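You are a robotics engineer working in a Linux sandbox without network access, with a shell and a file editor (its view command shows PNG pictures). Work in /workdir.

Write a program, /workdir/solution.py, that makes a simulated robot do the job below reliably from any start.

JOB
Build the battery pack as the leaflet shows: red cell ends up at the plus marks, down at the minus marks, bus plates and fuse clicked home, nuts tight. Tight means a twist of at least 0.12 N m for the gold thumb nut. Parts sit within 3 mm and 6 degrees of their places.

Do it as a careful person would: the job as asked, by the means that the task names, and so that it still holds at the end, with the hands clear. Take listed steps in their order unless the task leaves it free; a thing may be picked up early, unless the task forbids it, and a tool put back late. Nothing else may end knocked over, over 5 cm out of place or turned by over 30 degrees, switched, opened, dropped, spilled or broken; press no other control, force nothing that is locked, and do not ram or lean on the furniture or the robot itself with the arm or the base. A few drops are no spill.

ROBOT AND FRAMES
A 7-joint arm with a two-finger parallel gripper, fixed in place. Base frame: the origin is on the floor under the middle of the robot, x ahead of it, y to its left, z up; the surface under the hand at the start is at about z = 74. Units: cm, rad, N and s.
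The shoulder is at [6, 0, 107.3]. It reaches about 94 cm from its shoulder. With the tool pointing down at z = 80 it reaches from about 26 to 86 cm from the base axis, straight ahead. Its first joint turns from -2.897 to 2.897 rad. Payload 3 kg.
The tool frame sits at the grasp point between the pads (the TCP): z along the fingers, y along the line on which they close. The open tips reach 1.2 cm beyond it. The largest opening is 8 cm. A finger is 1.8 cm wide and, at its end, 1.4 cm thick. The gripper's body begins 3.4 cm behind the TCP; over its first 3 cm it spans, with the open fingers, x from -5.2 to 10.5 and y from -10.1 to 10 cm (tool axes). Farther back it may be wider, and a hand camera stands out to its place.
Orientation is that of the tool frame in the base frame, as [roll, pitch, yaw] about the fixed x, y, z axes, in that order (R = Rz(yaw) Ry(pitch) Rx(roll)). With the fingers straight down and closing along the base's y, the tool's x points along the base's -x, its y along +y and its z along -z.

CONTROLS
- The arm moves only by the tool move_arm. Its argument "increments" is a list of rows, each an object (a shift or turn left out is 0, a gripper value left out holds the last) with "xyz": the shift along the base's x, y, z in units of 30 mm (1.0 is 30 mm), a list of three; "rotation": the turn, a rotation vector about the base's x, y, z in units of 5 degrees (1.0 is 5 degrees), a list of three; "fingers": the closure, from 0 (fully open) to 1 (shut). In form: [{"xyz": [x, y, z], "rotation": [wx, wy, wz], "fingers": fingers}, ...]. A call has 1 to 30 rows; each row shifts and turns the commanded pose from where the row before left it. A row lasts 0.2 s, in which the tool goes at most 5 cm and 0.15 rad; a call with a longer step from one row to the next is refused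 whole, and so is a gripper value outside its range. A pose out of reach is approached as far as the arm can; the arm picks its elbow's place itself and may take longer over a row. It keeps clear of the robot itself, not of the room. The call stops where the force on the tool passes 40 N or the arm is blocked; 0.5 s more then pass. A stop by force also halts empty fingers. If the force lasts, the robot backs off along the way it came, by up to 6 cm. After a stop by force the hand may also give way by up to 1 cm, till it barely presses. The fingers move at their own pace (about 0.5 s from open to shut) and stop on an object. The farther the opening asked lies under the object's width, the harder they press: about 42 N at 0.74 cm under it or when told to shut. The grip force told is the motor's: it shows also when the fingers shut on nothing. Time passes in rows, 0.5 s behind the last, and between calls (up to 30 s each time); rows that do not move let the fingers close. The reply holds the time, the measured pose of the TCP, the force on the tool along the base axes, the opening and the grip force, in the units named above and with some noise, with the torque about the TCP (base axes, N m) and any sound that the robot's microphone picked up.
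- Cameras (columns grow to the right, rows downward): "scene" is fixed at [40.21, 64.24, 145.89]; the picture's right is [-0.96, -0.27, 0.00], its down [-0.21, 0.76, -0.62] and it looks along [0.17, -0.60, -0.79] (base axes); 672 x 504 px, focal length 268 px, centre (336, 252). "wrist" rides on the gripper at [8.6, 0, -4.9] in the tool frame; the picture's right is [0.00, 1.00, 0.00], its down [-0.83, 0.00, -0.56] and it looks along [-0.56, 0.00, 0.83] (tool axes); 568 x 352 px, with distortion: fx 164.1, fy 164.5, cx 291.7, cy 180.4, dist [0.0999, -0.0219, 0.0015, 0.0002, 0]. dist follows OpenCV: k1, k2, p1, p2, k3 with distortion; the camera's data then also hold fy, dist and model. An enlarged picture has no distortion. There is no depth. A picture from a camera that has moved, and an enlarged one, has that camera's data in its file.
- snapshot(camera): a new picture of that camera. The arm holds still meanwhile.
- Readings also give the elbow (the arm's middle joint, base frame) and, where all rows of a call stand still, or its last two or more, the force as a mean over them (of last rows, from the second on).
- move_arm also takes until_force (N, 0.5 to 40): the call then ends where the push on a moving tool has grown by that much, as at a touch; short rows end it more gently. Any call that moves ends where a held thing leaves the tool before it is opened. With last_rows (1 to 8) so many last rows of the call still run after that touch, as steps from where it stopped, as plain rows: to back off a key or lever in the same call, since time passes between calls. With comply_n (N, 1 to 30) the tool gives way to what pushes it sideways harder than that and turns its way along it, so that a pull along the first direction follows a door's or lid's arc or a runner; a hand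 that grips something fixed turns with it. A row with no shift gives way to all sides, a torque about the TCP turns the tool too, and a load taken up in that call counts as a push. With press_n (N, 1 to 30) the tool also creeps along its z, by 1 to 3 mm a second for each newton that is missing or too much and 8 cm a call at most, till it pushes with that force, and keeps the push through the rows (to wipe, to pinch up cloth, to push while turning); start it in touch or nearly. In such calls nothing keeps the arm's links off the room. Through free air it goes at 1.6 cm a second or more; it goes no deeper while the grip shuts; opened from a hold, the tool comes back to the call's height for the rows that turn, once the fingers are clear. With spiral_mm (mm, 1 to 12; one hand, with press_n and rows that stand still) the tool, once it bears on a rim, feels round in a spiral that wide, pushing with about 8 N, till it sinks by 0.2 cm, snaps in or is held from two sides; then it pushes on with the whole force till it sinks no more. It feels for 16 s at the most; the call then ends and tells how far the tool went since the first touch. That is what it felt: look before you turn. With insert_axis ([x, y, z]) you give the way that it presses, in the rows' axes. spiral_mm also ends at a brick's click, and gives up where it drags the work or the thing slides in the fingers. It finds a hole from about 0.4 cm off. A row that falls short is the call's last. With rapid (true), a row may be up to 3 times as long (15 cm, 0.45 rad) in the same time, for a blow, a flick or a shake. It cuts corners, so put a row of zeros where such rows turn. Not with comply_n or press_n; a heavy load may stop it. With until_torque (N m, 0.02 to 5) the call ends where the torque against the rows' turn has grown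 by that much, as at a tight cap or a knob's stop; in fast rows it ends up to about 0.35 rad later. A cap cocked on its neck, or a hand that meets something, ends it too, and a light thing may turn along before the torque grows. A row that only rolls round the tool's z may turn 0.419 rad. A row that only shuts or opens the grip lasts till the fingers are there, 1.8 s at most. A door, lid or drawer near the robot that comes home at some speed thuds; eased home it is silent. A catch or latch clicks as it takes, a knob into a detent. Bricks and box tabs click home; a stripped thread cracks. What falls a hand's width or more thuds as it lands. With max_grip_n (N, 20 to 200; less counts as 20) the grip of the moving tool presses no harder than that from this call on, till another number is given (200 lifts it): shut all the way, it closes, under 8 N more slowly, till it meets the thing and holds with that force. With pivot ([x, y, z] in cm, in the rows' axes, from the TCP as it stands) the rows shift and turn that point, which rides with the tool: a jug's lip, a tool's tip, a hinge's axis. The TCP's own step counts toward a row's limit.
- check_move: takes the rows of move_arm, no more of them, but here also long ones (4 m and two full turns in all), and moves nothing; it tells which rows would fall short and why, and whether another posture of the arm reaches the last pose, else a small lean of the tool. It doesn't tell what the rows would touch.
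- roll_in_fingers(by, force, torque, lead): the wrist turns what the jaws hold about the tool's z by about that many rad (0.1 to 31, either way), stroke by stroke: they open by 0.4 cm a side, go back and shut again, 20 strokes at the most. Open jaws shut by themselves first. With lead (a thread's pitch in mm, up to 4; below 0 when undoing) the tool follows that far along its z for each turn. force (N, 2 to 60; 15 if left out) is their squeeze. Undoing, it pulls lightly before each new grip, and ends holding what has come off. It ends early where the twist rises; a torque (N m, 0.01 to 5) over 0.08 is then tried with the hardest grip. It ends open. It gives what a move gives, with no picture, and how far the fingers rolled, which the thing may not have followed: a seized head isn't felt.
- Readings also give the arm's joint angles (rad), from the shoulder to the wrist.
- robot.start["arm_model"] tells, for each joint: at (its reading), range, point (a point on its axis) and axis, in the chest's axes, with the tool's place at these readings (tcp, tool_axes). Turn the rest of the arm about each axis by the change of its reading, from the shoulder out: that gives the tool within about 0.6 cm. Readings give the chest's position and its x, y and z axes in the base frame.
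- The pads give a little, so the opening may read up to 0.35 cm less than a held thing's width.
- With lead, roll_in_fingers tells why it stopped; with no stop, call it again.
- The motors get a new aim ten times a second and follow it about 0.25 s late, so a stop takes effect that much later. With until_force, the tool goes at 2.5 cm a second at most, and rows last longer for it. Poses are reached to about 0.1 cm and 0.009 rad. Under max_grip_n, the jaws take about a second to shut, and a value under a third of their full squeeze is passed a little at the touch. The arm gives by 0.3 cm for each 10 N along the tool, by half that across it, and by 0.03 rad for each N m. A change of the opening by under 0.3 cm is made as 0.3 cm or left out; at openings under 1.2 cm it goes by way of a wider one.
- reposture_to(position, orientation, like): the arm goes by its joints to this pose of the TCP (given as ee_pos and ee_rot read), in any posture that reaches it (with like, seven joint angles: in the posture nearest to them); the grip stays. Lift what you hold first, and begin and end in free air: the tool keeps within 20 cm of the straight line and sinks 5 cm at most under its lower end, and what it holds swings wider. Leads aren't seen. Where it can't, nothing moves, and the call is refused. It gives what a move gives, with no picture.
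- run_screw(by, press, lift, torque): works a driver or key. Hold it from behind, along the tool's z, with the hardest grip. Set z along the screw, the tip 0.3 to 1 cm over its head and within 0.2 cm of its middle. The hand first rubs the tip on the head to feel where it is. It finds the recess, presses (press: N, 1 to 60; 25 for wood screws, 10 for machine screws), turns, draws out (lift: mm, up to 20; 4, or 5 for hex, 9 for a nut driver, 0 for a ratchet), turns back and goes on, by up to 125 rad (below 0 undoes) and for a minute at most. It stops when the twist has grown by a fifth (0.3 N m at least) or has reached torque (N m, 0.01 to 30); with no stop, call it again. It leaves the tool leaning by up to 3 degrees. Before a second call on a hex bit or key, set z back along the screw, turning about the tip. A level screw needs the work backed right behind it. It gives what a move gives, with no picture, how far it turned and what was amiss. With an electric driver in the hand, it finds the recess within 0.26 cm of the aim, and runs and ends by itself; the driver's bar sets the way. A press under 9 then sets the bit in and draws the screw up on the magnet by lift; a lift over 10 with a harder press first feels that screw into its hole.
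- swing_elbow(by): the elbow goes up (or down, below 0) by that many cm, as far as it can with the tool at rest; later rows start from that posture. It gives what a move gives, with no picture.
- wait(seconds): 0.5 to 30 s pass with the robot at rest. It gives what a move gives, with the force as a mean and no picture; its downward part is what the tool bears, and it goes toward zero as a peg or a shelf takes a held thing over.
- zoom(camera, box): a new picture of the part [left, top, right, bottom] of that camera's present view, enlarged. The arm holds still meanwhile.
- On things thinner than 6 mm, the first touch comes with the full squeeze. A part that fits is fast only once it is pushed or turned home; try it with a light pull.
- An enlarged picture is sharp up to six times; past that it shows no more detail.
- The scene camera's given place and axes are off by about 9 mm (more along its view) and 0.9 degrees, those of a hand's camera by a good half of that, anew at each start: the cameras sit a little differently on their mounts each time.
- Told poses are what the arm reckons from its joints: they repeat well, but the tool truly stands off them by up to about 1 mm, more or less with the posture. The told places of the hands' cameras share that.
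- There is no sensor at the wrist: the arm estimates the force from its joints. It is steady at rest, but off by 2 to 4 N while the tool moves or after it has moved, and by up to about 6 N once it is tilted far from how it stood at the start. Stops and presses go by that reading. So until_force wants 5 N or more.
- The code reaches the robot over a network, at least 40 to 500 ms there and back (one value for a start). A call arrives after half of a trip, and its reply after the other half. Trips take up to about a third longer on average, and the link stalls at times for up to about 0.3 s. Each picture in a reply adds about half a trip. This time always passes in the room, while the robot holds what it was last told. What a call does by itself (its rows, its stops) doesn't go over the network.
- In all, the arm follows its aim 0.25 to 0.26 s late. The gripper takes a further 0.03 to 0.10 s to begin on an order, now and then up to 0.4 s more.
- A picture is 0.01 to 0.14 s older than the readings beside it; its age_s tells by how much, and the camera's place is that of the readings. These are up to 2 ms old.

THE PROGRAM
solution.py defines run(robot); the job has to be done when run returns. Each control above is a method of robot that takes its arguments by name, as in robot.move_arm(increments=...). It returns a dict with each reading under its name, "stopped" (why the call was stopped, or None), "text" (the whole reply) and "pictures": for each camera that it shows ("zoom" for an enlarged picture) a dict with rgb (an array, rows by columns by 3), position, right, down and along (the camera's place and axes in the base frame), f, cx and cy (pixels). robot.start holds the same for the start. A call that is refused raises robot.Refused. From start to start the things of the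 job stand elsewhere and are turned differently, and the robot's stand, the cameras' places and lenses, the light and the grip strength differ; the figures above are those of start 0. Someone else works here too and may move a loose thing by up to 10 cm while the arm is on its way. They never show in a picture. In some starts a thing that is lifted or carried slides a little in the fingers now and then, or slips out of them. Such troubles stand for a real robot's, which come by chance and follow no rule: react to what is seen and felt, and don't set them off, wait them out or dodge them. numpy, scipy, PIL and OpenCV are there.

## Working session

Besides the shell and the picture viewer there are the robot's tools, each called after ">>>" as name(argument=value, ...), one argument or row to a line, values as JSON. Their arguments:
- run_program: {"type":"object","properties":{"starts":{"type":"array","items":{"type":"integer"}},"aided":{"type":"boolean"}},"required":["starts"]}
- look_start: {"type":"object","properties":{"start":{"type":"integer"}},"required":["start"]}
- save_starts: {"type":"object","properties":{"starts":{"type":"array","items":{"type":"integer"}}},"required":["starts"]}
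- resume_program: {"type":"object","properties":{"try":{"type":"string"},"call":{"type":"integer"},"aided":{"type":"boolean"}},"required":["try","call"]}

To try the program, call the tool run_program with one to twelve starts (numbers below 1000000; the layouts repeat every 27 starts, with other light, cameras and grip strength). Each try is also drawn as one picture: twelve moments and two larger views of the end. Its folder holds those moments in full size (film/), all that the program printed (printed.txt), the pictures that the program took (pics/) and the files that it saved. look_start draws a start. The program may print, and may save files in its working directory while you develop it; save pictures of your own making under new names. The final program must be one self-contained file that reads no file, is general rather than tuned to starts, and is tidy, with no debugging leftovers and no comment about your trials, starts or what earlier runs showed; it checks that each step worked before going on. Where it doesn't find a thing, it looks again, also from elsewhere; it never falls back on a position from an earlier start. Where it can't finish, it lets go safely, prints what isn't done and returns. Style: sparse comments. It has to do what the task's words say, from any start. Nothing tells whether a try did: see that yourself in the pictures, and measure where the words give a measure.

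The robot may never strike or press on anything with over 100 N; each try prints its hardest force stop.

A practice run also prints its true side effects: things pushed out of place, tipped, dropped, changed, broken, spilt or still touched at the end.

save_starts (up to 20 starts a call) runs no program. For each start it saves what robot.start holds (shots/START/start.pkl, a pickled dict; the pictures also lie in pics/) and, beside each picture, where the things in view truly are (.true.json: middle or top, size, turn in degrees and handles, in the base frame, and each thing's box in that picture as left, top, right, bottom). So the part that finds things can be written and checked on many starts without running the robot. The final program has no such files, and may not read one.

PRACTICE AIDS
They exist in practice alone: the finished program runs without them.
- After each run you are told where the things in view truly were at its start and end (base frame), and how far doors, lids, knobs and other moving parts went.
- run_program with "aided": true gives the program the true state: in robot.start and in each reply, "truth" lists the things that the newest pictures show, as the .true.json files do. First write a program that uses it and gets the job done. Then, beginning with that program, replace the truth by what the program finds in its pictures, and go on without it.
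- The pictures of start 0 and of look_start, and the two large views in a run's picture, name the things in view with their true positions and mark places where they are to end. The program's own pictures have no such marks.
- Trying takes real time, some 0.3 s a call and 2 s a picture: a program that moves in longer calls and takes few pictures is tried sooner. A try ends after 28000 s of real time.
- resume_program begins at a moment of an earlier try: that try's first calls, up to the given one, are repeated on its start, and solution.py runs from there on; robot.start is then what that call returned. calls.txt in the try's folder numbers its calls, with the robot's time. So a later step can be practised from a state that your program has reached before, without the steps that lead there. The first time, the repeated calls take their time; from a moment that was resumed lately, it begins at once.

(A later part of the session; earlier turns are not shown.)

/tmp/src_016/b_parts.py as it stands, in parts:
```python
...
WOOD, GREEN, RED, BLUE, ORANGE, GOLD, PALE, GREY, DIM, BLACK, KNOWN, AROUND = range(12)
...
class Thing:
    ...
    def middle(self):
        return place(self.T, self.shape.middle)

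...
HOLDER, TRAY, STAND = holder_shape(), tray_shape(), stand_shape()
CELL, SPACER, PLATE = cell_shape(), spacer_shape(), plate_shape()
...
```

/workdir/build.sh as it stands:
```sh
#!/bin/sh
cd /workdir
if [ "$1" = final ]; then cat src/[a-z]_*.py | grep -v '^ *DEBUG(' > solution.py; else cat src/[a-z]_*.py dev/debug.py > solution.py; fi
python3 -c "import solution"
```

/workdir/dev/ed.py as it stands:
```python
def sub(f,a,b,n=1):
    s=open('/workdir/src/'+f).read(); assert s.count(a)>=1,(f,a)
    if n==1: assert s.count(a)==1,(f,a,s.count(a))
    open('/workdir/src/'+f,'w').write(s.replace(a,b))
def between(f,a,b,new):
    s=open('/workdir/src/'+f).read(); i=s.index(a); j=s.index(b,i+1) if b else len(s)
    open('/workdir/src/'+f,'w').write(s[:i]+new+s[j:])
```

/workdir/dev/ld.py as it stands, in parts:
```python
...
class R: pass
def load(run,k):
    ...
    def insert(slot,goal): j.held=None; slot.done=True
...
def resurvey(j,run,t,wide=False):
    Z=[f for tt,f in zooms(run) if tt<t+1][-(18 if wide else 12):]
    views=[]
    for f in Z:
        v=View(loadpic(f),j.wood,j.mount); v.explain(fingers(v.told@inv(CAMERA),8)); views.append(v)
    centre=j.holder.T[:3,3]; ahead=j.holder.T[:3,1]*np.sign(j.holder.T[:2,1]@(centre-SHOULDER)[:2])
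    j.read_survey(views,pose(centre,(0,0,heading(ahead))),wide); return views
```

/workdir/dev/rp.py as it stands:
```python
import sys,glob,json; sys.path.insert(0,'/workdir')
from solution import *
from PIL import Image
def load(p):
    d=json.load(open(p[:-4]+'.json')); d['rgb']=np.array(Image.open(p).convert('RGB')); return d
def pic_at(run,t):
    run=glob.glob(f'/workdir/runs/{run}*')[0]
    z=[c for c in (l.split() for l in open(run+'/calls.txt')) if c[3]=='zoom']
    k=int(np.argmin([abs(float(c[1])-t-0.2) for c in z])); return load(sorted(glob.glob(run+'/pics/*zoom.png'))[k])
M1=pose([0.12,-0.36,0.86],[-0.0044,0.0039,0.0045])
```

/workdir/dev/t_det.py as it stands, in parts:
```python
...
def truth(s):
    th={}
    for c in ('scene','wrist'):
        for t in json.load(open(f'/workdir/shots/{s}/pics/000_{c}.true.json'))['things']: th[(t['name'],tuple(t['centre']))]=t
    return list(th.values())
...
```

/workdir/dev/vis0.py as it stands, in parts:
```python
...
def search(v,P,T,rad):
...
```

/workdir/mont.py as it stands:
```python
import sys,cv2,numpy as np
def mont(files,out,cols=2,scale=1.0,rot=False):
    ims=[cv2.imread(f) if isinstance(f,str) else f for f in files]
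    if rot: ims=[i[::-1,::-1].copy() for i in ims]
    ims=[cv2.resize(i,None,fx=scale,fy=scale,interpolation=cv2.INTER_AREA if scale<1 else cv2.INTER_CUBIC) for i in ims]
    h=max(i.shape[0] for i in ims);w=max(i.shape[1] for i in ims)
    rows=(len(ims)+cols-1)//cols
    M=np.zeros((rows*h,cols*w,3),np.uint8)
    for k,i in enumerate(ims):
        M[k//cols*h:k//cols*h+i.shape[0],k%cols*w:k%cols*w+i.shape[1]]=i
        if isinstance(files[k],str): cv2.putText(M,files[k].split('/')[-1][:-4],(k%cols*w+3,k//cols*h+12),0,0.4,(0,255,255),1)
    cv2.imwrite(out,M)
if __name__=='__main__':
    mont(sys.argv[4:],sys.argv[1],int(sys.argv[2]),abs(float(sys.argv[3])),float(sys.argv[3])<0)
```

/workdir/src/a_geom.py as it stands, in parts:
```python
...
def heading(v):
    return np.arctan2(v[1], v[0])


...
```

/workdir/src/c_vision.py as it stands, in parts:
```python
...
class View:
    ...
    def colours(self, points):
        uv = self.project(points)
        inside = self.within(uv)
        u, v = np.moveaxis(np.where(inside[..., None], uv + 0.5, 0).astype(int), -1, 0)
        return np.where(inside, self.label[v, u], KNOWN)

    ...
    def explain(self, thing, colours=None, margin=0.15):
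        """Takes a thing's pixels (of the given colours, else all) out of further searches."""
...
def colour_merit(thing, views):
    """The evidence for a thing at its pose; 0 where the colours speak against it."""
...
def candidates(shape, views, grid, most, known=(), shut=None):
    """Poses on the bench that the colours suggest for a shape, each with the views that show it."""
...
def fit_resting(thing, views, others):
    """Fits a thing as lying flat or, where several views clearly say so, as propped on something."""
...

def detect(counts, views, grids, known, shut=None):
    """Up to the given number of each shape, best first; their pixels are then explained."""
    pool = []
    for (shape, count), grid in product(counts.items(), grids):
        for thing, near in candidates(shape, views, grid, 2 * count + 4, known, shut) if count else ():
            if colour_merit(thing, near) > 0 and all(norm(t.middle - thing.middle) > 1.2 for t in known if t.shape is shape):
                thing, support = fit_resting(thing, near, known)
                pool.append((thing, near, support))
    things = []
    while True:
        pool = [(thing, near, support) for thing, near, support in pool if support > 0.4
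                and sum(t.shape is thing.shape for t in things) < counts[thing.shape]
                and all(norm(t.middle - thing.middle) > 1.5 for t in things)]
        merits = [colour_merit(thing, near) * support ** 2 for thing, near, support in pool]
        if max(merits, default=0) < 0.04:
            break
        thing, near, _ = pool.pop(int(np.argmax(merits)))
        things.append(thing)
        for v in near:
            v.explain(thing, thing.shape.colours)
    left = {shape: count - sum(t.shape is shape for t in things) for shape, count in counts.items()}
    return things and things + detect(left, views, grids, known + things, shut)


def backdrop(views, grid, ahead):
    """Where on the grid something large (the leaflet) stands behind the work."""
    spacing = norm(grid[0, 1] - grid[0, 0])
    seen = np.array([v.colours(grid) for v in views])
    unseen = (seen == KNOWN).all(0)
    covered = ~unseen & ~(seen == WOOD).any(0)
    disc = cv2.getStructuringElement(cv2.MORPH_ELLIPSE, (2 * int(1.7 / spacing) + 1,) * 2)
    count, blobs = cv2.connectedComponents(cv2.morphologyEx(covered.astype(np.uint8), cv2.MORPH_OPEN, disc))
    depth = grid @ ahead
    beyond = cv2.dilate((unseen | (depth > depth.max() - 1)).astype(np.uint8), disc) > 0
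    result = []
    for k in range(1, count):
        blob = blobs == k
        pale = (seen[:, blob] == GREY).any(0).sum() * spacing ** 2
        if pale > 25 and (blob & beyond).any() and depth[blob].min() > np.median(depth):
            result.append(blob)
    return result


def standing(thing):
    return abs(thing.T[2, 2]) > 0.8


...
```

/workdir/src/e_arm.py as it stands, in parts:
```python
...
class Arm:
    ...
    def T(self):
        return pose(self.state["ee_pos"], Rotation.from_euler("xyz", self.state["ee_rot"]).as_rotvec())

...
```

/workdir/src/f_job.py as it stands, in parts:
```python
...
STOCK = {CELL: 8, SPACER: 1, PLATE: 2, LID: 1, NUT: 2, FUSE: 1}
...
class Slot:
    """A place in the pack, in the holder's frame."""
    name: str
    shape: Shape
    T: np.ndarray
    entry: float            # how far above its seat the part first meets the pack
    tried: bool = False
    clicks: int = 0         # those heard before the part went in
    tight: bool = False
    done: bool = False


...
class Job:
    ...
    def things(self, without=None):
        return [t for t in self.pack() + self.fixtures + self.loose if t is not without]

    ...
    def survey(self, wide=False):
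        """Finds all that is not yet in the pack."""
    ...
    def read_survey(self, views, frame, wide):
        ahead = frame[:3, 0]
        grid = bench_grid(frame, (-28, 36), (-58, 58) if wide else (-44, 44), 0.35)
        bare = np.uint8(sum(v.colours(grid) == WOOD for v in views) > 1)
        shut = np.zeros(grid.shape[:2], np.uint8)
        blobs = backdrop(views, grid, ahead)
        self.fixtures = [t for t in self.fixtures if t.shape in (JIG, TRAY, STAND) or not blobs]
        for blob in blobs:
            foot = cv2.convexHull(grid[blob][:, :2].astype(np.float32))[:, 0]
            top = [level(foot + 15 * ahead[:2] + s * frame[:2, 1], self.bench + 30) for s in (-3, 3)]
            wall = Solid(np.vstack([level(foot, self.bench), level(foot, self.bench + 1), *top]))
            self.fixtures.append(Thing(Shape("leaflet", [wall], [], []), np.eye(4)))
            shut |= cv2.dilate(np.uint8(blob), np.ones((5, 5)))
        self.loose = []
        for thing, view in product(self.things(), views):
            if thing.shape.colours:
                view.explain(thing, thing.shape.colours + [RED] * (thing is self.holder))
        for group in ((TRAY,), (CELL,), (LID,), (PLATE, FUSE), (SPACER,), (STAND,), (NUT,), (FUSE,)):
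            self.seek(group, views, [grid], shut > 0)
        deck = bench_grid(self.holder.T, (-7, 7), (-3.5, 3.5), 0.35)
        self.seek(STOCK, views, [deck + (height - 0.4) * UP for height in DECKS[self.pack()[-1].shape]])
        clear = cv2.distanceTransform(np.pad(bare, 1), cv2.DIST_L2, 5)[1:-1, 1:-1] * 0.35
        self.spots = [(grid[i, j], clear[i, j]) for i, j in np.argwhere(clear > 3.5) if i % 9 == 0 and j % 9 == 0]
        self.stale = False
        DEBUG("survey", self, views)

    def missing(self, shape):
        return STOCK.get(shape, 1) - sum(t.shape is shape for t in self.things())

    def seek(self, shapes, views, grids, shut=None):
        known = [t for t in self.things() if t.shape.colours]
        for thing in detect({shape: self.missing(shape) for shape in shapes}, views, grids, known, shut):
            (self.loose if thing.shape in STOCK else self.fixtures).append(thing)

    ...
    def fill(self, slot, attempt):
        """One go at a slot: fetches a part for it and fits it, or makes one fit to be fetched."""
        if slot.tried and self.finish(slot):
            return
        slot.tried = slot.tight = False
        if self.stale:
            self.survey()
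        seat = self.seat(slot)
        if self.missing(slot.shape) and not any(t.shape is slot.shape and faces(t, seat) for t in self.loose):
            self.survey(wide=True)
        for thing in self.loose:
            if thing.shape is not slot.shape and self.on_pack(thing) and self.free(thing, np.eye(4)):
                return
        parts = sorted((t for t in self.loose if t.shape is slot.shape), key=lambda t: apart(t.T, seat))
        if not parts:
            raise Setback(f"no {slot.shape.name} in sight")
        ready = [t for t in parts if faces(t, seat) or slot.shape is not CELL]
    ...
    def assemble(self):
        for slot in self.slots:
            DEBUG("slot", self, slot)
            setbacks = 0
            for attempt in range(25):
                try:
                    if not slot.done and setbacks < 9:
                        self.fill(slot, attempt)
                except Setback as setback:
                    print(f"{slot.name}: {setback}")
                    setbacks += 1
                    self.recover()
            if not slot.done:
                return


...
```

View /tmp/m.png

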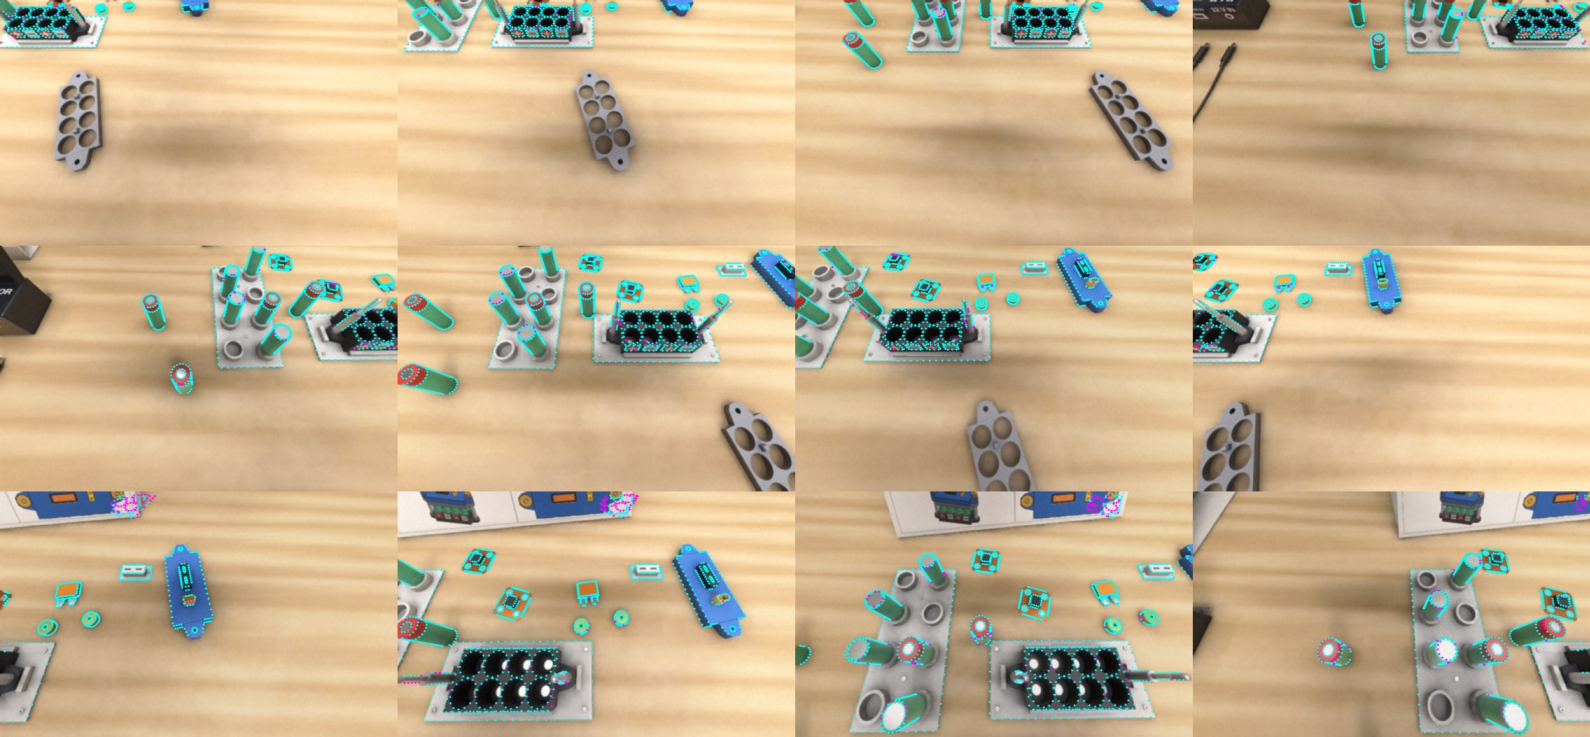

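```bash
cd /workdir && cat > /tmp/t.py <<'E'
import sys; sys.path.insert(0,'/workdir/dev')
from ld import *
print=S._b.print
orig=S.candidates
def cand(shape,views,grid,most,known=(),shut=None):
    out=orig(shape,views,grid,most,known,shut)
    if shape is SPACER and shut is not None:
        for t,near in out:
            m=colour_merit(t,near)
            f,s=fit_resting(t,near,known) if m>0 else (t,0)
            print('   ',t.middle.round(1),round(np.degrees(heading(t.T[:2,0]))),len(near),round(m,2),'->',f.middle.round(1),round(np.degrees(heading(f.T[:2,0]))),round(s,2),round(colour_merit(f,near),2))
    return out
S.candidates=cand
for k in range(3):
    j=load('020_start28',0); j.fixtures=j.fixtures[:1]
    resurvey(j,'020_start28',85)
    print([t.middle.round(1) for t in j.loose if t.shape is SPACER])
E
python3 /tmp/t.py
```

```text
    [ 69.1 -14.2  74.9] 58 6 0.0 -> [ 69.1 -14.2  74.9] 58 0 0.0
    [ 67.9 -14.2  74.9] 88 6 0.0 -> [ 67.9 -14.2  74.9] 88 0 0.0
    [40.4 -3.4 74.9] 19 6 1.8 -> [40.2 -3.6 74.9] 19 0.99 1.67
    [40.3 -0.9 74.9] 108 6 0.0 -> [40.3 -0.9 74.9] 108 0 0.0
    [38.4 -4.1 74.9] 15 3 0.0 -> [38.4 -4.1 74.9] 15 0 0.0
    [38.1 -5.1 74.9] 32 3 0.0 -> [38.1 -5.1 74.9] 32 0 0.0
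    [82.2 31.9 74.9] 30 3 1.19 -> [81.9 31.9 74.9] 30 0.26 0.87
    [82.8 31.9 74.9] 34 3 1.17 -> [81.8 32.  74.9] 35 0.33 0.69
    [83.1 13.6 74.9] 54 4 1.3 -> [82.9 13.6 74.9] 55 0.28 1.0
    [82.8 15.6 74.9] 58 4 1.28 -> [82.7 15.7 74.9] 55 0.31 1.19
    [87.4 -6.5 74.9] -2 3 0.76 -> [86.5 -7.2 76.8] -11 0.53 0.2
    [87.  -9.6 74.9] 148 3 0.53 -> [85.9 -8.2 76.1] 155 0.47 0.0
[array([40.2, -3.6, 74.9])]
    [ 70.7 -14.2  74.9] -58 6 0.0 -> [ 70.7 -14.2  74.9] -58 0 0.0
    [ 67.9 -14.2  74.9] 88 6 0.0 -> [ 67.9 -14.2  74.9] 88 0 0.0
    [40.4 -3.4 74.9] 18 6 1.79 -> [40.2 -3.6 74.9] 19 0.99 1.67
    [40.3 -3.8 74.9] 33 6 0.0 -> [40.3 -3.8 74.9] 33 0 0.0
    [38.5 -4.1 74.9] 17 3 0.0 -> [38.5 -4.1 74.9] 17 0 0.0
    [40.2 -3.6 74.9] 31 3 0.0 -> [40.2 -3.6 74.9] 31 0 0.0
    [82.8 31.9 74.9] 33 3 1.17 -> [82.3 31.7 74.9] 33 0.25 1.12
    [82.1 31.6 74.9] 36 3 1.17 -> [81.9 31.6 74.9] 33 0.26 0.96
    [84.4 14.9 74.9] 26 4 1.49 -> [84.2 15.  74.9] 24 0.3 1.13
    [83.1 14.5 74.9] 55 4 1.34 -> [83.1 14.6 74.9] 53 0.34 1.31
    [87.  -6.3 74.9] -3 3 0.74 -> [86.9 -6.3 75.6] -1 0.48 0.39
    [87.1 -9.5 74.9] 148 3 0.51 -> [86.7 -9.2 74.9] 150 0.35 0.37
[array([40.2, -3.6, 74.9])]
    [ 69.1 -14.2  74.9] 58 6 0.0 -> [ 69.1 -14.2  74.9] 58 0 0.0
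    [ 67.8 -14.2  74.9] 86 6 0.0 -> [ 67.8 -14.2  74.9] 86 0 0.0
    [40.4 -3.4 74.9] 18 6 1.78 -> [40.2 -3.6 74.9] 19 0.99 1.67
    [40.3 -3.8 74.9] 33 6 0.0 -> [40.3 -3.8 74.9] 33 0 0.0
    [38.5 -4.1 74.9] 17 3 0.0 -> [38.5 -4.1 74.9] 17 0 0.0
    [40.2 -3.6 74.9] 31 3 0.0 -> [40.2 -3.6 74.9] 31 0 0.0
    [82.2 31.7 74.9] 36 3 1.17 -> [82.1 31.8 74.9] 33 0.24 1.0
    [82.1 31.6 74.9] 37 3 1.17 -> [82.1 31.8 74.9] 34 0.25 1.08
    [84.3 14.9 74.9] 27 4 1.48 -> [84.2 14.9 74.9] 24 0.3 1.09
    [83.1 13.6 74.9] 54 4 1.3 -> [83.  13.7 74.9] 55 0.29 0.99
    [87.  -6.3 74.9] -2 3 0.74 -> [87.  -6.4 75.5] -2 0.49 0.37
    [87.  -9.6 74.9] 148 3 0.53 -> [86.7 -9.2 74.9] 151 0.34 0.36
[array([40.2, -3.6, 74.9])]
```

```bash
cd /workdir && cat dev/t_sur.py; nproc; ls runs | grep -E '^0(1[5-9]|20)' | wc -l
```

```text
from rp import *
from t_det import truth
import re,time,pickle,solution
solution.DEBUG=lambda *a:None
class R: pass
def survey_of(d,which=0):
    pics=[load(f) for f in sorted(glob.glob(d+'/pics/*zoom.png'))[:45]]
    st=pickle.load(open(d+'/state0.pkl','rb'))
    r=R(); r.start={'pictures':{'wrist':st['lens']}}; job=Job(r)
    job.mount,job.wood,job.holder=st['mount'],st['wood'],Thing(HOLDER,st['holder'])
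    job.fixtures=[Thing(JIG,t[1]) for t in st['fixtures'] if t[0]=='jig']
    fs=np.array([p['f'] for p in pics]); ref=st['lens']['f']*568/360
    k=[i for i in range(len(pics)-11) if np.ptp(fs[i:i+12])<1][0]
    views=[]
    for p in pics[k:k+12]:
        v=View(p,job.wood,job.mount); v.explain(fingers(v.told@inv(CAMERA),8)); views.append(v)
    centre=job.holder.T[:3,3]; ahead=job.holder.T[:3,1]*np.sign(job.holder.T[:2,1]@(centre-SHOULDER)[:2])
    job.read_survey(views,pose(centre,(0,0,heading(ahead))),False)
    return job,views
if __name__=='__main__':
  for d in sorted(sum((glob.glob(f'/workdir/runs/{a}*') for a in sys.argv[1:]),[])):
    t0=time.time(); job,views=survey_of(d); tr=truth(int(d.split('start')[1])%27)
    miss={s.name:n-sum(t.shape is s for t in job.loose) for s,n in STOCK.items() if n!=sum(t.shape is s for t in job.loose)}
    far=[(t.shape.name,t.middle.round(1).tolist(),round(np.degrees(tilt(t.T)))) for t in job.loose if min([norm(t.middle-x['centre']) for x in tr if t.shape.name.split()[-1] in x['name']]+[9])>.35 or t.shape is NUT and t.T[2,2]<.8]
    sys.stdout.write(f"{d[14:]} {time.time()-t0:.0f}s {[t.shape.name for t in job.fixtures]} miss {miss} odd {far}\n")
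2
32
```

```bash
cd /workdir && cat > dev/t_sup.py <<'E'
import sys; sys.path.insert(0,'/workdir/dev')
from ld import *
import re
from t_det import truth
print=S._b.print
S.print=lambda *a:None
def first(run):
    t=float(re.search(r'^\[(\d+)\] survey',open(f'/workdir/runs/{run}/log.txt').read(),re.M).group(1))
    j=load(run,0); j.fixtures=j.fixtures[:1]
    for s in j.slots: s.done=False
    return j,t
if __name__=='__main__':
  orig=S.fit_resting
  for d in sorted(sum((glob.glob(f'/workdir/runs/{a}*') for a in sys.argv[1:]),[])):
    run=d.split('/')[-1]; sup={}
    def fr(*a):
        r=orig(*a); sup[id(r[0])]=r; return r
    S.fit_resting=fr
    try: j,t=first(run)
    except Exception as e: print(run,e); continue
    t0=time.time(); resurvey(j,run,t); tr=truth(int(run.split('start')[1])%27)
    miss={s.name:j.missing(s) for s in (*STOCK,TRAY,STAND) if j.missing(s)}
    far=[(t.shape.name,t.middle.round(1).tolist()) for t in j.loose if min([norm(t.middle-x['centre']) for x in tr if t.shape.name.split()[-1] in x['name']]+[9])>.35]
    low=[(t.shape.name,round(sup[id(t)][1],2)) for t in j.loose+j.fixtures if id(t) in sup and sup[id(t)][1]<0.75]
    bad=sorted([(round(s,2),t.shape.name) for t,s in sup.values() if s>0.4 and all(norm(t.middle-o.middle)>3 for o in j.things())],reverse=True)[:3]
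    print(run,f'{time.time()-t0:.0f}s miss',miss,'far',far,'low',low,'false',bad,flush=True)
E
(python3 dev/t_sup.py 016 017 018 > /tmp/a.txt 2>&1 &  python3 dev/t_sup.py 019 020 > /tmp/b.txt 2>&1; wait); cat /tmp/a.txt /tmp/b.txt | sed 's/np.float64//g'
```

```text
016_start0 32s miss {} far [] low [] false [((0.84), 'nut'), ((0.57), 'cell'), ((0.57), 'cell')]
016_start5 34s miss {} far [] low [] false [((0.76), 'nut'), ((0.76), 'nut'), ((0.68), 'fuse stand')]
016_start8 29s miss {} far [] low [] false [((0.51), 'fuse stand'), ((0.5), 'spacer'), ((0.5), 'fuse stand')]
016_start9 32s miss {} far [] low [] false [((0.71), 'cell'), ((0.69), 'cell'), ((0.62), 'cell')]
017_start10 27s miss {} far [] low [] false [((0.62), 'tray'), ((0.58), 'cell'), ((0.57), 'cell')]
017_start13 30s miss {} far [] low [] false [((0.63), 'cell'), ((0.56), 'cell'), ((0.56), 'cell')]
017_start29 27s miss {} far [] low [] false [((0.67), 'tray'), ((0.65), 'tray'), ((0.62), 'fuse stand')]
017_start30 26s miss {} far [('nut', [46.3, 50.8, 74.6])] low [] false [((0.81), 'fuse stand'), ((0.8), 'fuse stand'), ((0.8), 'fuse stand')]
017_start6 29s miss {} far [] low [] false [((0.81), 'nut'), ((0.77), 'tray'), ((0.75), 'tray')]
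017_start8 27s miss {} far [] low [] false [((0.73), 'tray'), ((0.64), 'fuse stand'), ((0.63), 'tray')]
018_start11 34s miss {} far [] low [] false [((0.63), 'cell'), ((0.6), 'cell'), ((0.58), 'cell')]
018_start12 34s miss {} far [] low [] false [((0.67), 'tray'), ((0.67), 'cell'), ((0.66), 'cell')]
018_start33 38s miss {} far [] low [] false [((0.69), 'fuse stand'), ((0.65), 'fuse stand'), ((0.59), 'fuse stand')]
018_start35 29s miss {} far [] low [] false [((0.65), 'tray'), ((0.65), 'nut'), ((0.62), 'tray')]
018_start40 30s miss {} far [] low [] false [((0.67), 'cell'), ((0.67), 'cell'), ((0.66), 'cell')]
018_start7 28s miss {} far [] low [] false [((0.7), 'tray'), ((0.67), 'tray'), ((0.63), 'cell')]
019_start33 38s miss {} far [] low [] false [((0.67), 'tray'), ((0.63), 'fuse stand'), ((0.6), 'tray')]
019_start35 34s miss {} far [] low [] false [((0.64), 'tray'), ((0.62), 'tray'), ((0.62), 'tray')]
019_start36 31s miss {} far [] low [] false [((0.73), 'fuse stand'), ((0.63), 'cell'), ((0.6), 'tray')]
019_start62 30s miss {} far [] low [] false [((0.62), 'tray'), ((0.61), 'tray'), ((0.56), 'cell')]
020_start27 27s miss {} far [] low [] false [((0.79), 'nut'), ((0.76), 'nut'), ((0.7), 'nut')]
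020_start28 28s miss {} far [] low [] false [((0.68), 'tray'), ((0.64), 'tray'), ((0.6), 'tray')]
020_start31 26s miss {} far [] low [] false [((0.7), 'fuse stand'), ((0.65), 'fuse stand'), ((0.62), 'cell')]
020_start32 26s miss {} far [] low [] false [((0.76), 'nut'), ((0.73), 'nut'), ((0.67), 'nut')]
020_start34 26s miss {} far [] low [] false [((1.0), 'fuse stand'), ((0.96), 'fuse stand'), ((0.67), 'fuse stand')]
020_start36 28s miss {} far [] low [] false [((0.74), 'tray'), ((0.69), 'tray'), ((0.68), 'fuse stand')]
020_start37 33s miss {} far [] low [] false [((0.76), 'tray'), ((0.74), 'tray'), ((0.65), 'tray')]
020_start38 32s miss {} far [] low [] false [((0.65), 'nut'), ((0.64), 'cell'), ((0.61), 'nut')]
```

```bash
cd /workdir && python3 - <<'E'
import sys; sys.path.insert(0,'dev')
from ed import *
between('c_vision.py','def detect(','def backdrop(','''def detect(counts, views, grids, known, shut=None):
    """Up to the given number of each shape, best first; their pixels are then explained."""
    things, pool = [], []

    def lacking(shape):
        return counts[shape] - sum(t.shape is shape for t in things)

    # A poor fit is taken only when fresh searches have brought no good one.
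    for least in (0.7, 0.7, 0.55, 0.4):
        for shape, grid in product(filter(lacking, counts), grids):
            others = known + things
            for thing, near in candidates(shape, views, grid, 2 * lacking(shape) + 4, others, shut):
                if colour_merit(thing, near) > 0 and all(norm(t.middle - thing.middle) > 1.2 for t in others if t.shape is shape):
                    pool.append((*fit_resting(thing, near, others), near))
        while True:
            pool = [(thing, support, near) for thing, support, near in pool
                    if lacking(thing.shape) and all(norm(t.middle - thing.middle) > 1.5 for t in things)]
            merits = [colour_merit(thing, near) * support ** 2 * (support > least) for thing, support, near in pool]
            if max(merits, default=0) < 0.04:
                break
            thing, _, near = pool.pop(int(np.argmax(merits)))
            things.append(thing)
            for v in near:
                v.explain(thing, thing.shape.colours)
    return things


''')
sub('f_job.py','''            shut |= cv2.dilate(np.uint8(blob), np.ones((5, 5)))
''','''            cv2.fillConvexPoly(shut, cv2.convexHull(np.argwhere(blob)[:, ::-1].astype(np.int32)), 1)
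        shut = cv2.dilate(shut, np.ones((23, 5))) > 0
''')
sub('f_job.py','self.seek(group, views, [grid], shut > 0)','self.seek(group, views, [grid], shut)')
sub('f_job.py','''    tried: bool = False
''','''    setbacks: int = 0
    tried: bool = False
''')
sub('f_job.py','''        if self.stale:
            self.survey()
        seat = self.seat(slot)
''','''        if self.stale:
            self.survey(wide=slot.setbacks % 3 == 2)
        seat = self.seat(slot)
''')
sub('f_job.py','''            setbacks = 0
            for attempt in range(25):
                try:
                    if not slot.done and setbacks < 9:''','''            for attempt in range(25):
                try:
                    if not slot.done and slot.setbacks < 9:''')
sub('f_job.py','''                    setbacks += 1''','''                    slot.setbacks += 1''')
E
./build.sh; (python3 dev/t_sup.py 016 017 018 > /tmp/a.txt 2>&1 &  python3 dev/t_sup.py 019 020 > /tmp/b.txt 2>&1; wait); cat /tmp/a.txt /tmp/b.txt | sed 's/np.float64//g; s/false.*//'
```

```text
016_start0 32s miss {} far [] low [] 
016_start5 26s miss {} far [] low [] 
016_start8 21s miss {} far [] low [] 
016_start9 24s miss {} far [] low [] 
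017_start10 24s miss {} far [] low [] 
017_start13 28s miss {} far [] low [] 
017_start29 24s miss {} far [] low [] 
017_start30 30s miss {} far [('spacer', [40.8, 75.6, 74.9]), ('nut', [46.3, 50.8, 74.6])] low [('spacer', (0.53))] 
017_start6 27s miss {} far [] low [] 
017_start8 25s miss {} far [] low [] 
018_start11 27s miss {} far [] low [] 
018_start12 29s miss {} far [] low [] 
018_start33 30s miss {} far [] low [] 
018_start35 26s miss {} far [] low [] 
018_start40 31s miss {} far [] low [] 
018_start7 27s miss {} far [] low [] 
019_start33 36s miss {} far [] low [] 
019_start35 25s miss {} far [] low [] 
019_start36 24s miss {} far [] low [] 
019_start62 23s miss {} far [] low [] 
020_start27 24s miss {} far [] low [] 
020_start28 24s miss {} far [] low [] 
020_start31 24s miss {} far [] low [] 
020_start32 24s miss {} far [] low [] 
020_start34 25s miss {} far [] low [] 
020_start36 24s miss {} far [] low [] 
020_start37 25s miss {} far [] low [] 
020_start38 27s miss {} far [] low [] 
```

```bash
cd /workdir && cat > /tmp/t.py <<'E'
import sys; sys.path.insert(0,'/workdir/dev')
from t_sup import *
orig=S.candidates
def cand(shape,views,grid,most,known=(),shut=None):
    out=orig(shape,views,grid,most,known,shut)
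    if shape is SPACER and shut is not None:
        cv2.imwrite('/tmp/shut.png',np.uint8(shut)*255)
        for t,near in out:
            m=colour_merit(t,near)
            f,s=fit_resting(t,near,known) if m>0 else (t,0)
            print('   ',t.middle.round(1),round(np.degrees(heading(t.T[:2,0]))),len(near),round(m,2),'->',f.middle.round(1),round(np.degrees(heading(f.T[:2,0]))),round(s,2),round(colour_merit(f,near),2))
        print()
    return out
S.candidates=cand
run=sys.argv[1]
print([(x['centre'],x.get('turn')) for x in truth(int(run.split('start')[1])%27) if 'spacer' in x['name']])
for k in range(2):
    j,t=first(run); resurvey(j,run,t)
    print([t.middle.round(1) for t in j.loose if t.shape is SPACER])
E
python3 /tmp/t.py 017_start30;  python3 -c "
import cv2
im=cv2.imread('runs/017_start30/d001_survey.jpg'); print(im.shape); cv2.imwrite('/tmp/m.png',cv2.resize(im,None,fx=0.6,fy=0.6,interpolation=cv2.INTER_AREA))"
```

```text
[([39.1, 18.7, 75.0], None)]
    [45.9 72.1 74.9] -36 8 1.73 -> [45.9 72.1 74.9] -34 0.48 1.51
    [45.9 72.1 74.9] 143 8 1.71 -> [45.9 72.2 74.9] 145 0.44 1.66
    [38.5 81.6 74.9] 57 6 1.57 -> [38.1 81.5 74.6] 56 0.4 1.01
    [38.  81.5 74.9] 69 6 1.64 -> [37.8 81.3 74.9] 68 0.33 1.23
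    [67.4 61.  74.9] 48 3 0.67 -> [66.7 60.5 74.9] 50 0.46 0.34
    [67.4 61.  74.9] 49 3 0.67 -> [66.8 60.5 74.9] 48 0.45 0.27
    [37.7 82.4 74.9] 56 3 1.47 -> [37.3 82.3 74.9] 57 0.27 1.16
    [37.7 82.4 74.9] 56 3 1.47 -> [37.4 82.3 74.9] 57 0.26 1.16
    [57.2 41.4 74.9] 58 6 0.0 -> [57.2 41.4 74.9] 58 0 0.0
    [56.1 41.4 74.9] 52 6 0.0 -> [56.1 41.4 74.9] 52 0 0.0
    [41.8 75.  74.9] -38 6 1.78 -> [41.8 75.  74.9] -36 0.46 1.77
    [41.8 75.  74.9] 142 6 1.79 -> [41.8 75.1 74.9] 145 0.46 1.77

    [45.  72.6 74.9] -35 8 1.67 -> [45.1 72.7 74.9] -35 0.49 1.55
    [45.  72.7 74.9] 148 8 1.67 -> [45.1 72.7 74.9] 145 0.48 1.56
    [39.1 81.2 74.9] 52 6 1.58 -> [38.9 81.2 74.9] 51 0.33 1.47
    [38.6 81.3 74.9] 62 6 1.58 -> [38.4 80.9 74.9] 63 0.35 1.11
    [67.4 60.9 74.9] 47 3 0.67 -> [66.8 60.5 74.9] 49 0.47 0.32
    [67.4 61.  74.9] 49 3 0.67 -> [66.9 60.6 74.9] 49 0.41 0.33
    [37.8 82.5 74.9] 57 3 1.47 -> [37.4 82.3 74.9] 57 0.25 1.17
    [38.7 82.  74.9] 58 3 0.0 -> [38.7 82.  74.9] 58 0 0.0
    [57.1 41.4 74.9] 58 6 0.0 -> [57.1 41.4 74.9] 58 0 0.0
    [56.1 41.4 74.9] 52 6 0.0 -> [56.1 41.4 74.9] 52 0 0.0
    [41.6 75.  74.9] -35 6 1.8 -> [41.7 75.1 74.9] -36 0.46 1.74
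    [40.9 75.5 74.9] 146 6 1.75 -> [40.9 75.7 74.9] 145 0.52 1.68

    [49.5 73.2 74.9] 33 8 1.53 -> [49.3 73.1 74.9] 36 0.25 1.3
    [49.5 73.2 74.9] 85 8 1.59 -> [49.3 73.1 74.9] 85 0.31 1.44
    [38.6 81.8 74.9] 57 6 1.6 -> [38.5 81.6 74.9] 57 0.32 1.5
    [38.1 81.6 74.9] 69 6 1.64 -> [37.8 81.3 74.9] 68 0.33 1.23
    [67.4 61.  74.9] 49 3 0.67 -> [66.7 60.5 74.9] 51 0.46 0.38
    [67.4 61.  74.9] 49 3 0.67 -> [66.8 60.5 74.9] 50 0.46 0.33
    [37.7 82.5 74.9] 57 3 1.47 -> [37.4 82.4 74.9] 57 0.27 1.17
    [37.7 82.4 74.9] 56 3 1.47 -> [37.4 82.3 74.9] 57 0.27 1.16
    [57.1 41.4 74.9] 58 6 0.0 -> [57.1 41.4 74.9] 58 0 0.0
    [56.8 41.9 74.9] 68 6 0.0 -> [56.8 41.9 74.9] 68 0 0.0
    [41.8 75.  74.9] -37 6 1.79 -> [41.8 75.  74.9] -36 0.45 1.77
    [41.8 75.  74.9] 142 6 1.79 -> [41.9 75.  74.9] 145 0.46 1.77

    [45.  72.7 74.9] -33 8 1.71 -> [45.1 72.7 74.9] -35 0.49 1.56
    [49.5 73.1 74.9] 84 8 1.61 -> [49.2 73.1 74.9] 84 0.31 1.3
    [38.6 81.8 74.9] 57 6 1.6 -> [38.4 81.7 74.9] 58 0.32 1.52
    [38.1 81.5 74.9] 69 6 1.63 -> [37.8 81.3 74.9] 68 0.32 1.23
    [67.4 61.  74.9] 48 3 0.67 -> [66.7 60.6 74.9] 51 0.44 0.38
    [67.5 60.8 74.9] 54 3 0.66 -> [67.  60.3 74.9] 53 0.46 0.34
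    [37.8 82.4 74.9] 57 3 1.47 -> [37.3 82.3 74.9] 57 0.26 1.16
    [37.7 82.4 74.9] 56 3 1.47 -> [37.4 82.3 74.9] 57 0.26 1.16
    [57.1 41.4 74.9] 58 6 0.0 -> [57.1 41.4 74.9] 58 0 0.0
    [57.  41.7 74.9] 71 6 0.0 -> [57.  41.7 74.9] 71 0 0.0
    [41.8 75.1 74.9] -38 6 1.79 -> [41.7 75.1 74.9] -36 0.45 1.78
    [41.7 74.9 74.9] 146 6 1.8 -> [41.8 75.  74.9] 145 0.46 1.77

[array([40.9, 75.7, 74.9])]
    [45.9 72.1 74.9] -36 8 1.74 -> [45.8 72.1 74.9] -34 0.47 1.52
    [49.5 73.2 74.9] 85 8 1.59 -> [49.3 73.1 74.9] 85 0.31 1.47
    [38.7 81.5 74.9] 58 6 1.59 -> [38.6 81.5 74.9] 58 0.33 1.46
    [38.  81.5 74.9] 69 6 1.64 -> [37.8 81.3 74.9] 68 0.33 1.23
    [67.4 61.  74.9] 48 3 0.67 -> [66.7 60.6 74.9] 50 0.45 0.36
    [67.6 60.7 74.9] 47 3 0.68 -> [67.  60.3 74.9] 51 0.48 0.36
    [37.7 82.4 74.9] 57 3 1.47 -> [37.4 82.3 74.9] 57 0.26 1.17
    [37.7 82.4 74.9] 56 3 1.47 -> [37.4 82.3 74.9] 57 0.26 1.16
    [56.1 41.4 74.9] 52 6 0.0 -> [56.1 41.4 74.9] 52 0 0.0
    [56.1 41.4 74.9] 52 6 0.0 -> [56.1 41.4 74.9] 52 0 0.0
    [41.8 75.  74.9] -37 6 1.79 -> [41.8 75.1 74.9] -35 0.45 1.77
    [41.9 75.1 74.9] 143 6 1.77 -> [41.9 75.  74.9] 145 0.45 1.74

    [49.5 73.1 74.9] 33 8 1.54 -> [49.5 73.1 74.9] 31 0.25 1.41
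    [49.5 73.2 74.9] 85 8 1.59 -> [49.3 73.1 74.9] 85 0.31 1.44
    [38.6 81.7 74.9] 57 6 1.6 -> [38.5 81.6 74.9] 58 0.32 1.5
    [38.  81.5 74.9] 68 6 1.63 -> [37.8 81.3 74.9] 68 0.33 1.23
    [67.3 61.  74.9] 49 3 0.65 -> [66.7 60.6 74.9] 52 0.44 0.34
    [67.4 61.  74.9] 49 3 0.67 -> [66.8 60.6 74.9] 49 0.48 0.28
    [37.7 82.4 74.9] 56 3 1.47 -> [37.4 82.3 74.9] 57 0.27 1.16
    [37.7 82.4 74.9] 56 3 1.47 -> [37.4 82.3 74.9] 57 0.27 1.17
    [56.1 41.4 74.9] 52 6 0.0 -> [56.1 41.4 74.9] 52 0 0.0
    [56.1 41.4 74.9] 52 6 0.0 -> [56.1 41.4 74.9] 52 0 0.0
    [41.6 75.  74.9] -35 6 1.8 -> [41.6 75.1 74.9] -36 0.47 1.74
    [41.8 75.  74.9] 142 6 1.79 -> [41.9 75.  74.9] 145 0.46 1.77

    [45.9 72.1 74.9] -37 8 1.73 -> [45.8 72.1 74.9] -34 0.47 1.57
    [49.5 73.2 74.9] 84 8 1.6 -> [49.3 73.1 74.9] 85 0.31 1.44
    [39.7 76.4 74.9] -33 6 1.75 -> [39.7 76.4 74.9] -33 0.51 1.67
    [38.1 81.5 74.9] 69 6 1.64 -> [37.8 81.3 74.9] 69 0.33 1.23
    [67.6 60.7 74.9] 47 3 0.66 -> [67.  60.3 74.9] 51 0.46 0.36
    [67.3 61.  74.9] 48 3 0.67 -> [66.7 60.6 74.9] 50 0.47 0.33
    [37.7 82.5 74.9] 57 3 1.47 -> [37.3 82.3 74.9] 57 0.27 1.17
    [37.7 82.4 74.9] 56 3 1.47 -> [37.3 82.3 74.9] 57 0.28 1.17
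    [56.1 41.4 74.9] 52 6 0.0 -> [56.1 41.4 74.9] 52 0 0.0
    [56.1 41.4 74.9] 52 6 0.0 -> [56.1 41.4 74.9] 52 0 0.0
    [41.8 75.  74.9] -38 6 1.79 -> [41.9 75.  74.9] -36 0.46 1.78
    [41.8 75.1 74.9] 142 6 1.79 -> [41.7 75.1 74.9] 145 0.46 1.78

    [45.9 72.1 74.9] -36 8 1.73 -> [45.9 72.1 74.9] -34 0.48 1.51
    [49.5 73.2 74.9] 84 8 1.61 -> [49.3 73.1 74.9] 85 0.31 1.41
    [37.7 82.4 74.9] 57 6 1.63 -> [37.4 82.3 74.9] 57 0.3 1.42
    [38.  81.5 74.9] 69 6 1.63 -> [37.8 81.3 74.9] 68 0.34 1.32
    [67.3 61.  74.9] 49 3 0.67 -> [66.7 60.6 74.9] 50 0.48 0.32
    [67.4 61.  74.9] 49 3 0.67 -> [66.8 60.5 74.9] 50 0.45 0.38
    [37.7 82.4 74.9] 56 3 1.47 -> [37.3 82.3 74.9] 57 0.27 1.16
    [37.8 82.5 74.9] 56 3 1.46 -> [37.3 82.3 74.9] 57 0.26 1.18
    [57.1 41.4 74.9] 58 6 0.0 -> [57.1 41.4 74.9] 58 0 0.0
    [56.1 41.4 74.9] 52 6 0.0 -> [56.1 41.4 74.9] 52 0 0.0
    [41.8 75.  74.9] -38 6 1.79 -> [41.9 75.  74.9] -35 0.46 1.77
    [40.9 75.6 74.9] 147 6 1.75 -> [40.9 75.7 74.9] 145 0.51 1.72

[array([40.9, 75.7, 74.9])]
(1053, 2272, 3)
```

View /tmp/m.png

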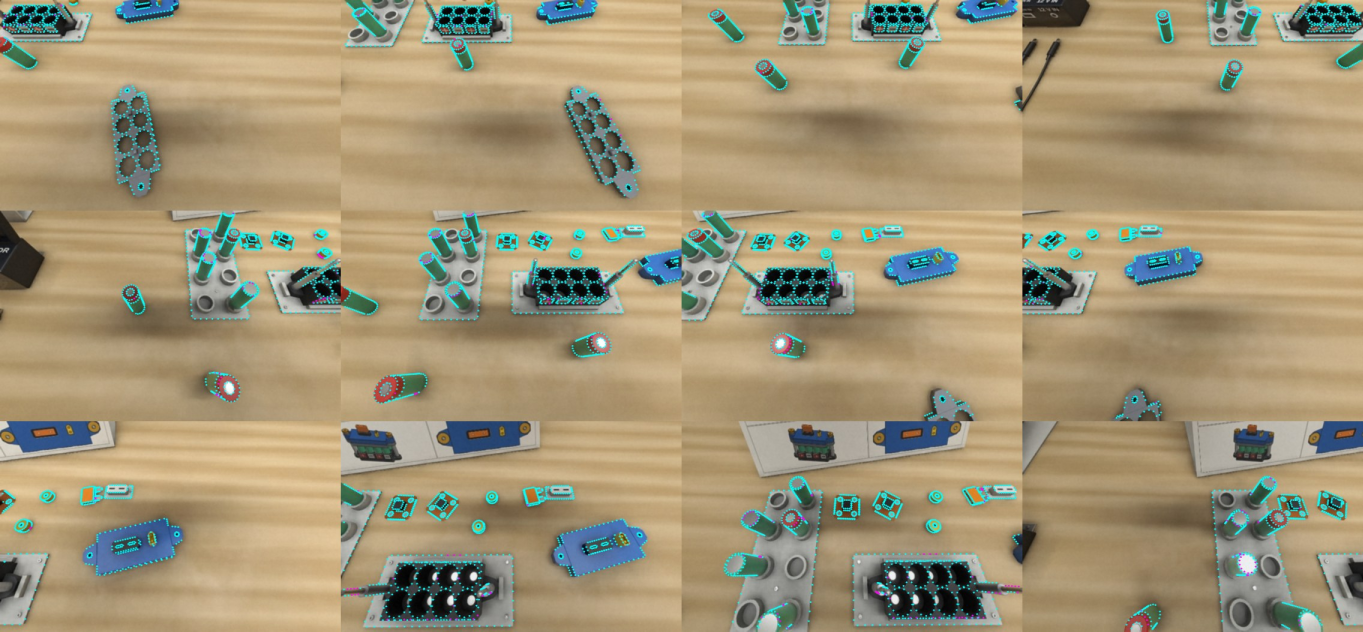

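```bash
cd /workdir && cat > /tmp/t2.py <<'E'
import sys; sys.path.insert(0,'/workdir/dev')
from t_sup import *
PAL=np.array([(90,140,190),(0,160,0),(0,0,220),(220,60,0),(0,120,255),(0,220,220),(150,220,240),(200,200,200),(110,110,110),(0,0,0),(255,0,255)],np.uint8)
orig=S.candidates; ims=[]
def cand(shape,views,grid,most,known=(),shut=None):
    if shape is TRAY and shut is not None and len(ims)==n*3:
        seen=np.array([v.colours(grid) for v in views])
        im=np.zeros(grid.shape[:2]+(3,),np.uint8); im[:]=(255,0,255)
        for s in seen: im[s!=KNOWN]=PAL[s[s!=KNOWN]]
        unseen=(seen==KNOWN).all(0); cov=~unseen&~(seen==WOOD).any(0)
        ims.extend([im,np.dstack([np.uint8(cov)*255]*3),np.dstack([np.uint8(shut)*255]*3)])
        raise StopIteration
    return orig(shape,views,grid,most,known,shut)
S.candidates=cand
for n,run in enumerate(sys.argv[1:]):
    j,t=first(run)
    try: resurvey(j,run,t)
    except StopIteration: pass
rows=[np.hstack([np.pad(i,((2,2),(2,2),(0,0)),constant_values=128) for i in ims[k:k+3]]) for k in range(0,len(ims),3)]
cv2.imwrite('/tmp/m.png',cv2.resize(np.vstack([np.hstack(rows[k:k+2]) for k in range(0,len(rows),2)]),None,fx=1.3,fy=1.3,interpolation=cv2.INTER_NEAREST))
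E
python3 /tmp/t2.py 017_start30 020_start28 020_start34 016_start0
```

```text
(no output)
```

View /tmp/m.png

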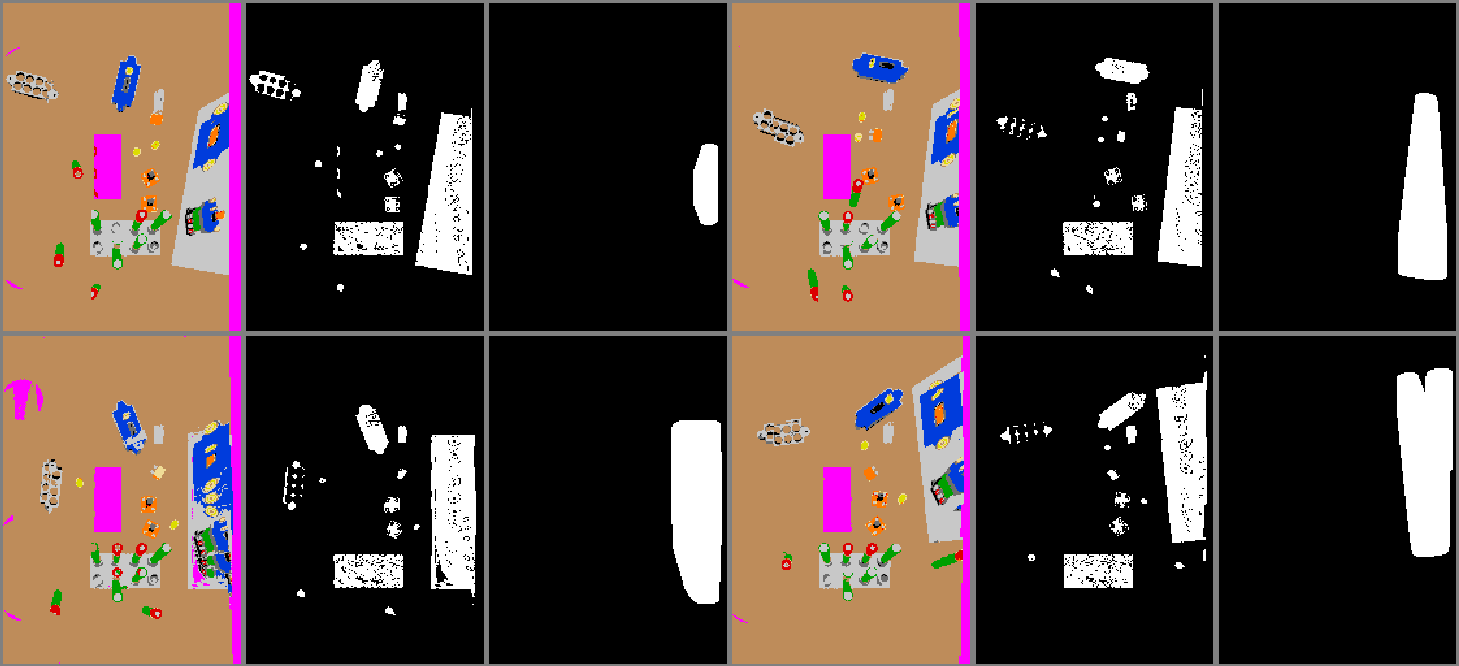

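```bash
cd /workdir && python3 - <<'E'
import sys; sys.path.insert(0,'dev')
from ed import *
between('c_vision.py','def backdrop(','def standing(','''def backdrop(views, grid, behind):
    """Where on the grid, within the part behind the work, something large and pale (the leaflet) stands."""
    spacing = norm(grid[0, 1] - grid[0, 0])
    seen = np.array([v.colours(grid) for v in views])
    unseen = (seen == KNOWN).all(0)
    covered = cv2.medianBlur(np.uint8(behind & ~unseen & ~(seen == WOOD).any(0)), 7)
    disc = cv2.getStructuringElement(cv2.MORPH_ELLIPSE, (2 * int(1.7 / spacing) + 1,) * 2)
    count, labels = cv2.connectedComponents(cv2.morphologyEx(covered, cv2.MORPH_OPEN, disc))
    unseen[:, -3:] = True
    beyond = cv2.dilate(np.uint8(unseen), disc) > 0
    blobs = [labels == k for k in range(1, count)]
    return [b for b in blobs if (b & beyond).any() and (seen[:, b] == GREY).any(0).sum() * spacing ** 2 > 25]


''')
sub('f_job.py','blobs = backdrop(views, grid, ahead)','blobs = backdrop(views, grid, (grid - frame[:3, 3]) @ ahead > 16)')
E
./build.sh; cat > /tmp/t2.py <<'E'
import sys; sys.path.insert(0,'/workdir/dev')
from t_sup import *
PAL=np.array([(90,140,190),(0,160,0),(0,0,220),(220,60,0),(0,120,255),(0,220,220),(150,220,240),(200,200,200),(110,110,110),(0,0,0),(255,0,255)],np.uint8)
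orig=S.candidates; ims=[]
def cand(shape,views,grid,most,known=(),shut=None):
    seen=np.array([v.colours(grid) for v in views])
    im=np.zeros(grid.shape[:2]+(3,),np.uint8); im[:]=(255,0,255)
    for s in seen: im[s!=KNOWN]=PAL[s[s!=KNOWN]]
    cv2.drawContours(im,cv2.findContours(np.uint8(shut),cv2.RETR_LIST,cv2.CHAIN_APPROX_NONE)[0],-1,(0,0,0),1)
    cv2.putText(im,run[2:].replace('start',''),(2,12),0,0.4,(0,0,0))
    ims.append(im); raise StopIteration
S.candidates=cand
for d in sorted(sum((glob.glob(f'/workdir/runs/{a}*') for a in sys.argv[1:]),[])):
    run=d.split('/')[-1]; j,t=first(run)
    try: resurvey(j,run,t)
    except StopIteration: pass
ims=[np.pad(i[:,40:],((2,2),(2,2),(0,0)),constant_values=128) for i in ims]; ims+=[ims[0]*0]*(-len(ims)%10)
cv2.imwrite('/tmp/m.png',np.vstack([np.hstack(ims[k:k+10]) for k in range(0,len(ims),10)]))
E
python3 /tmp/t2.py 016 017 018 019 020
```

```text
(no output)
```

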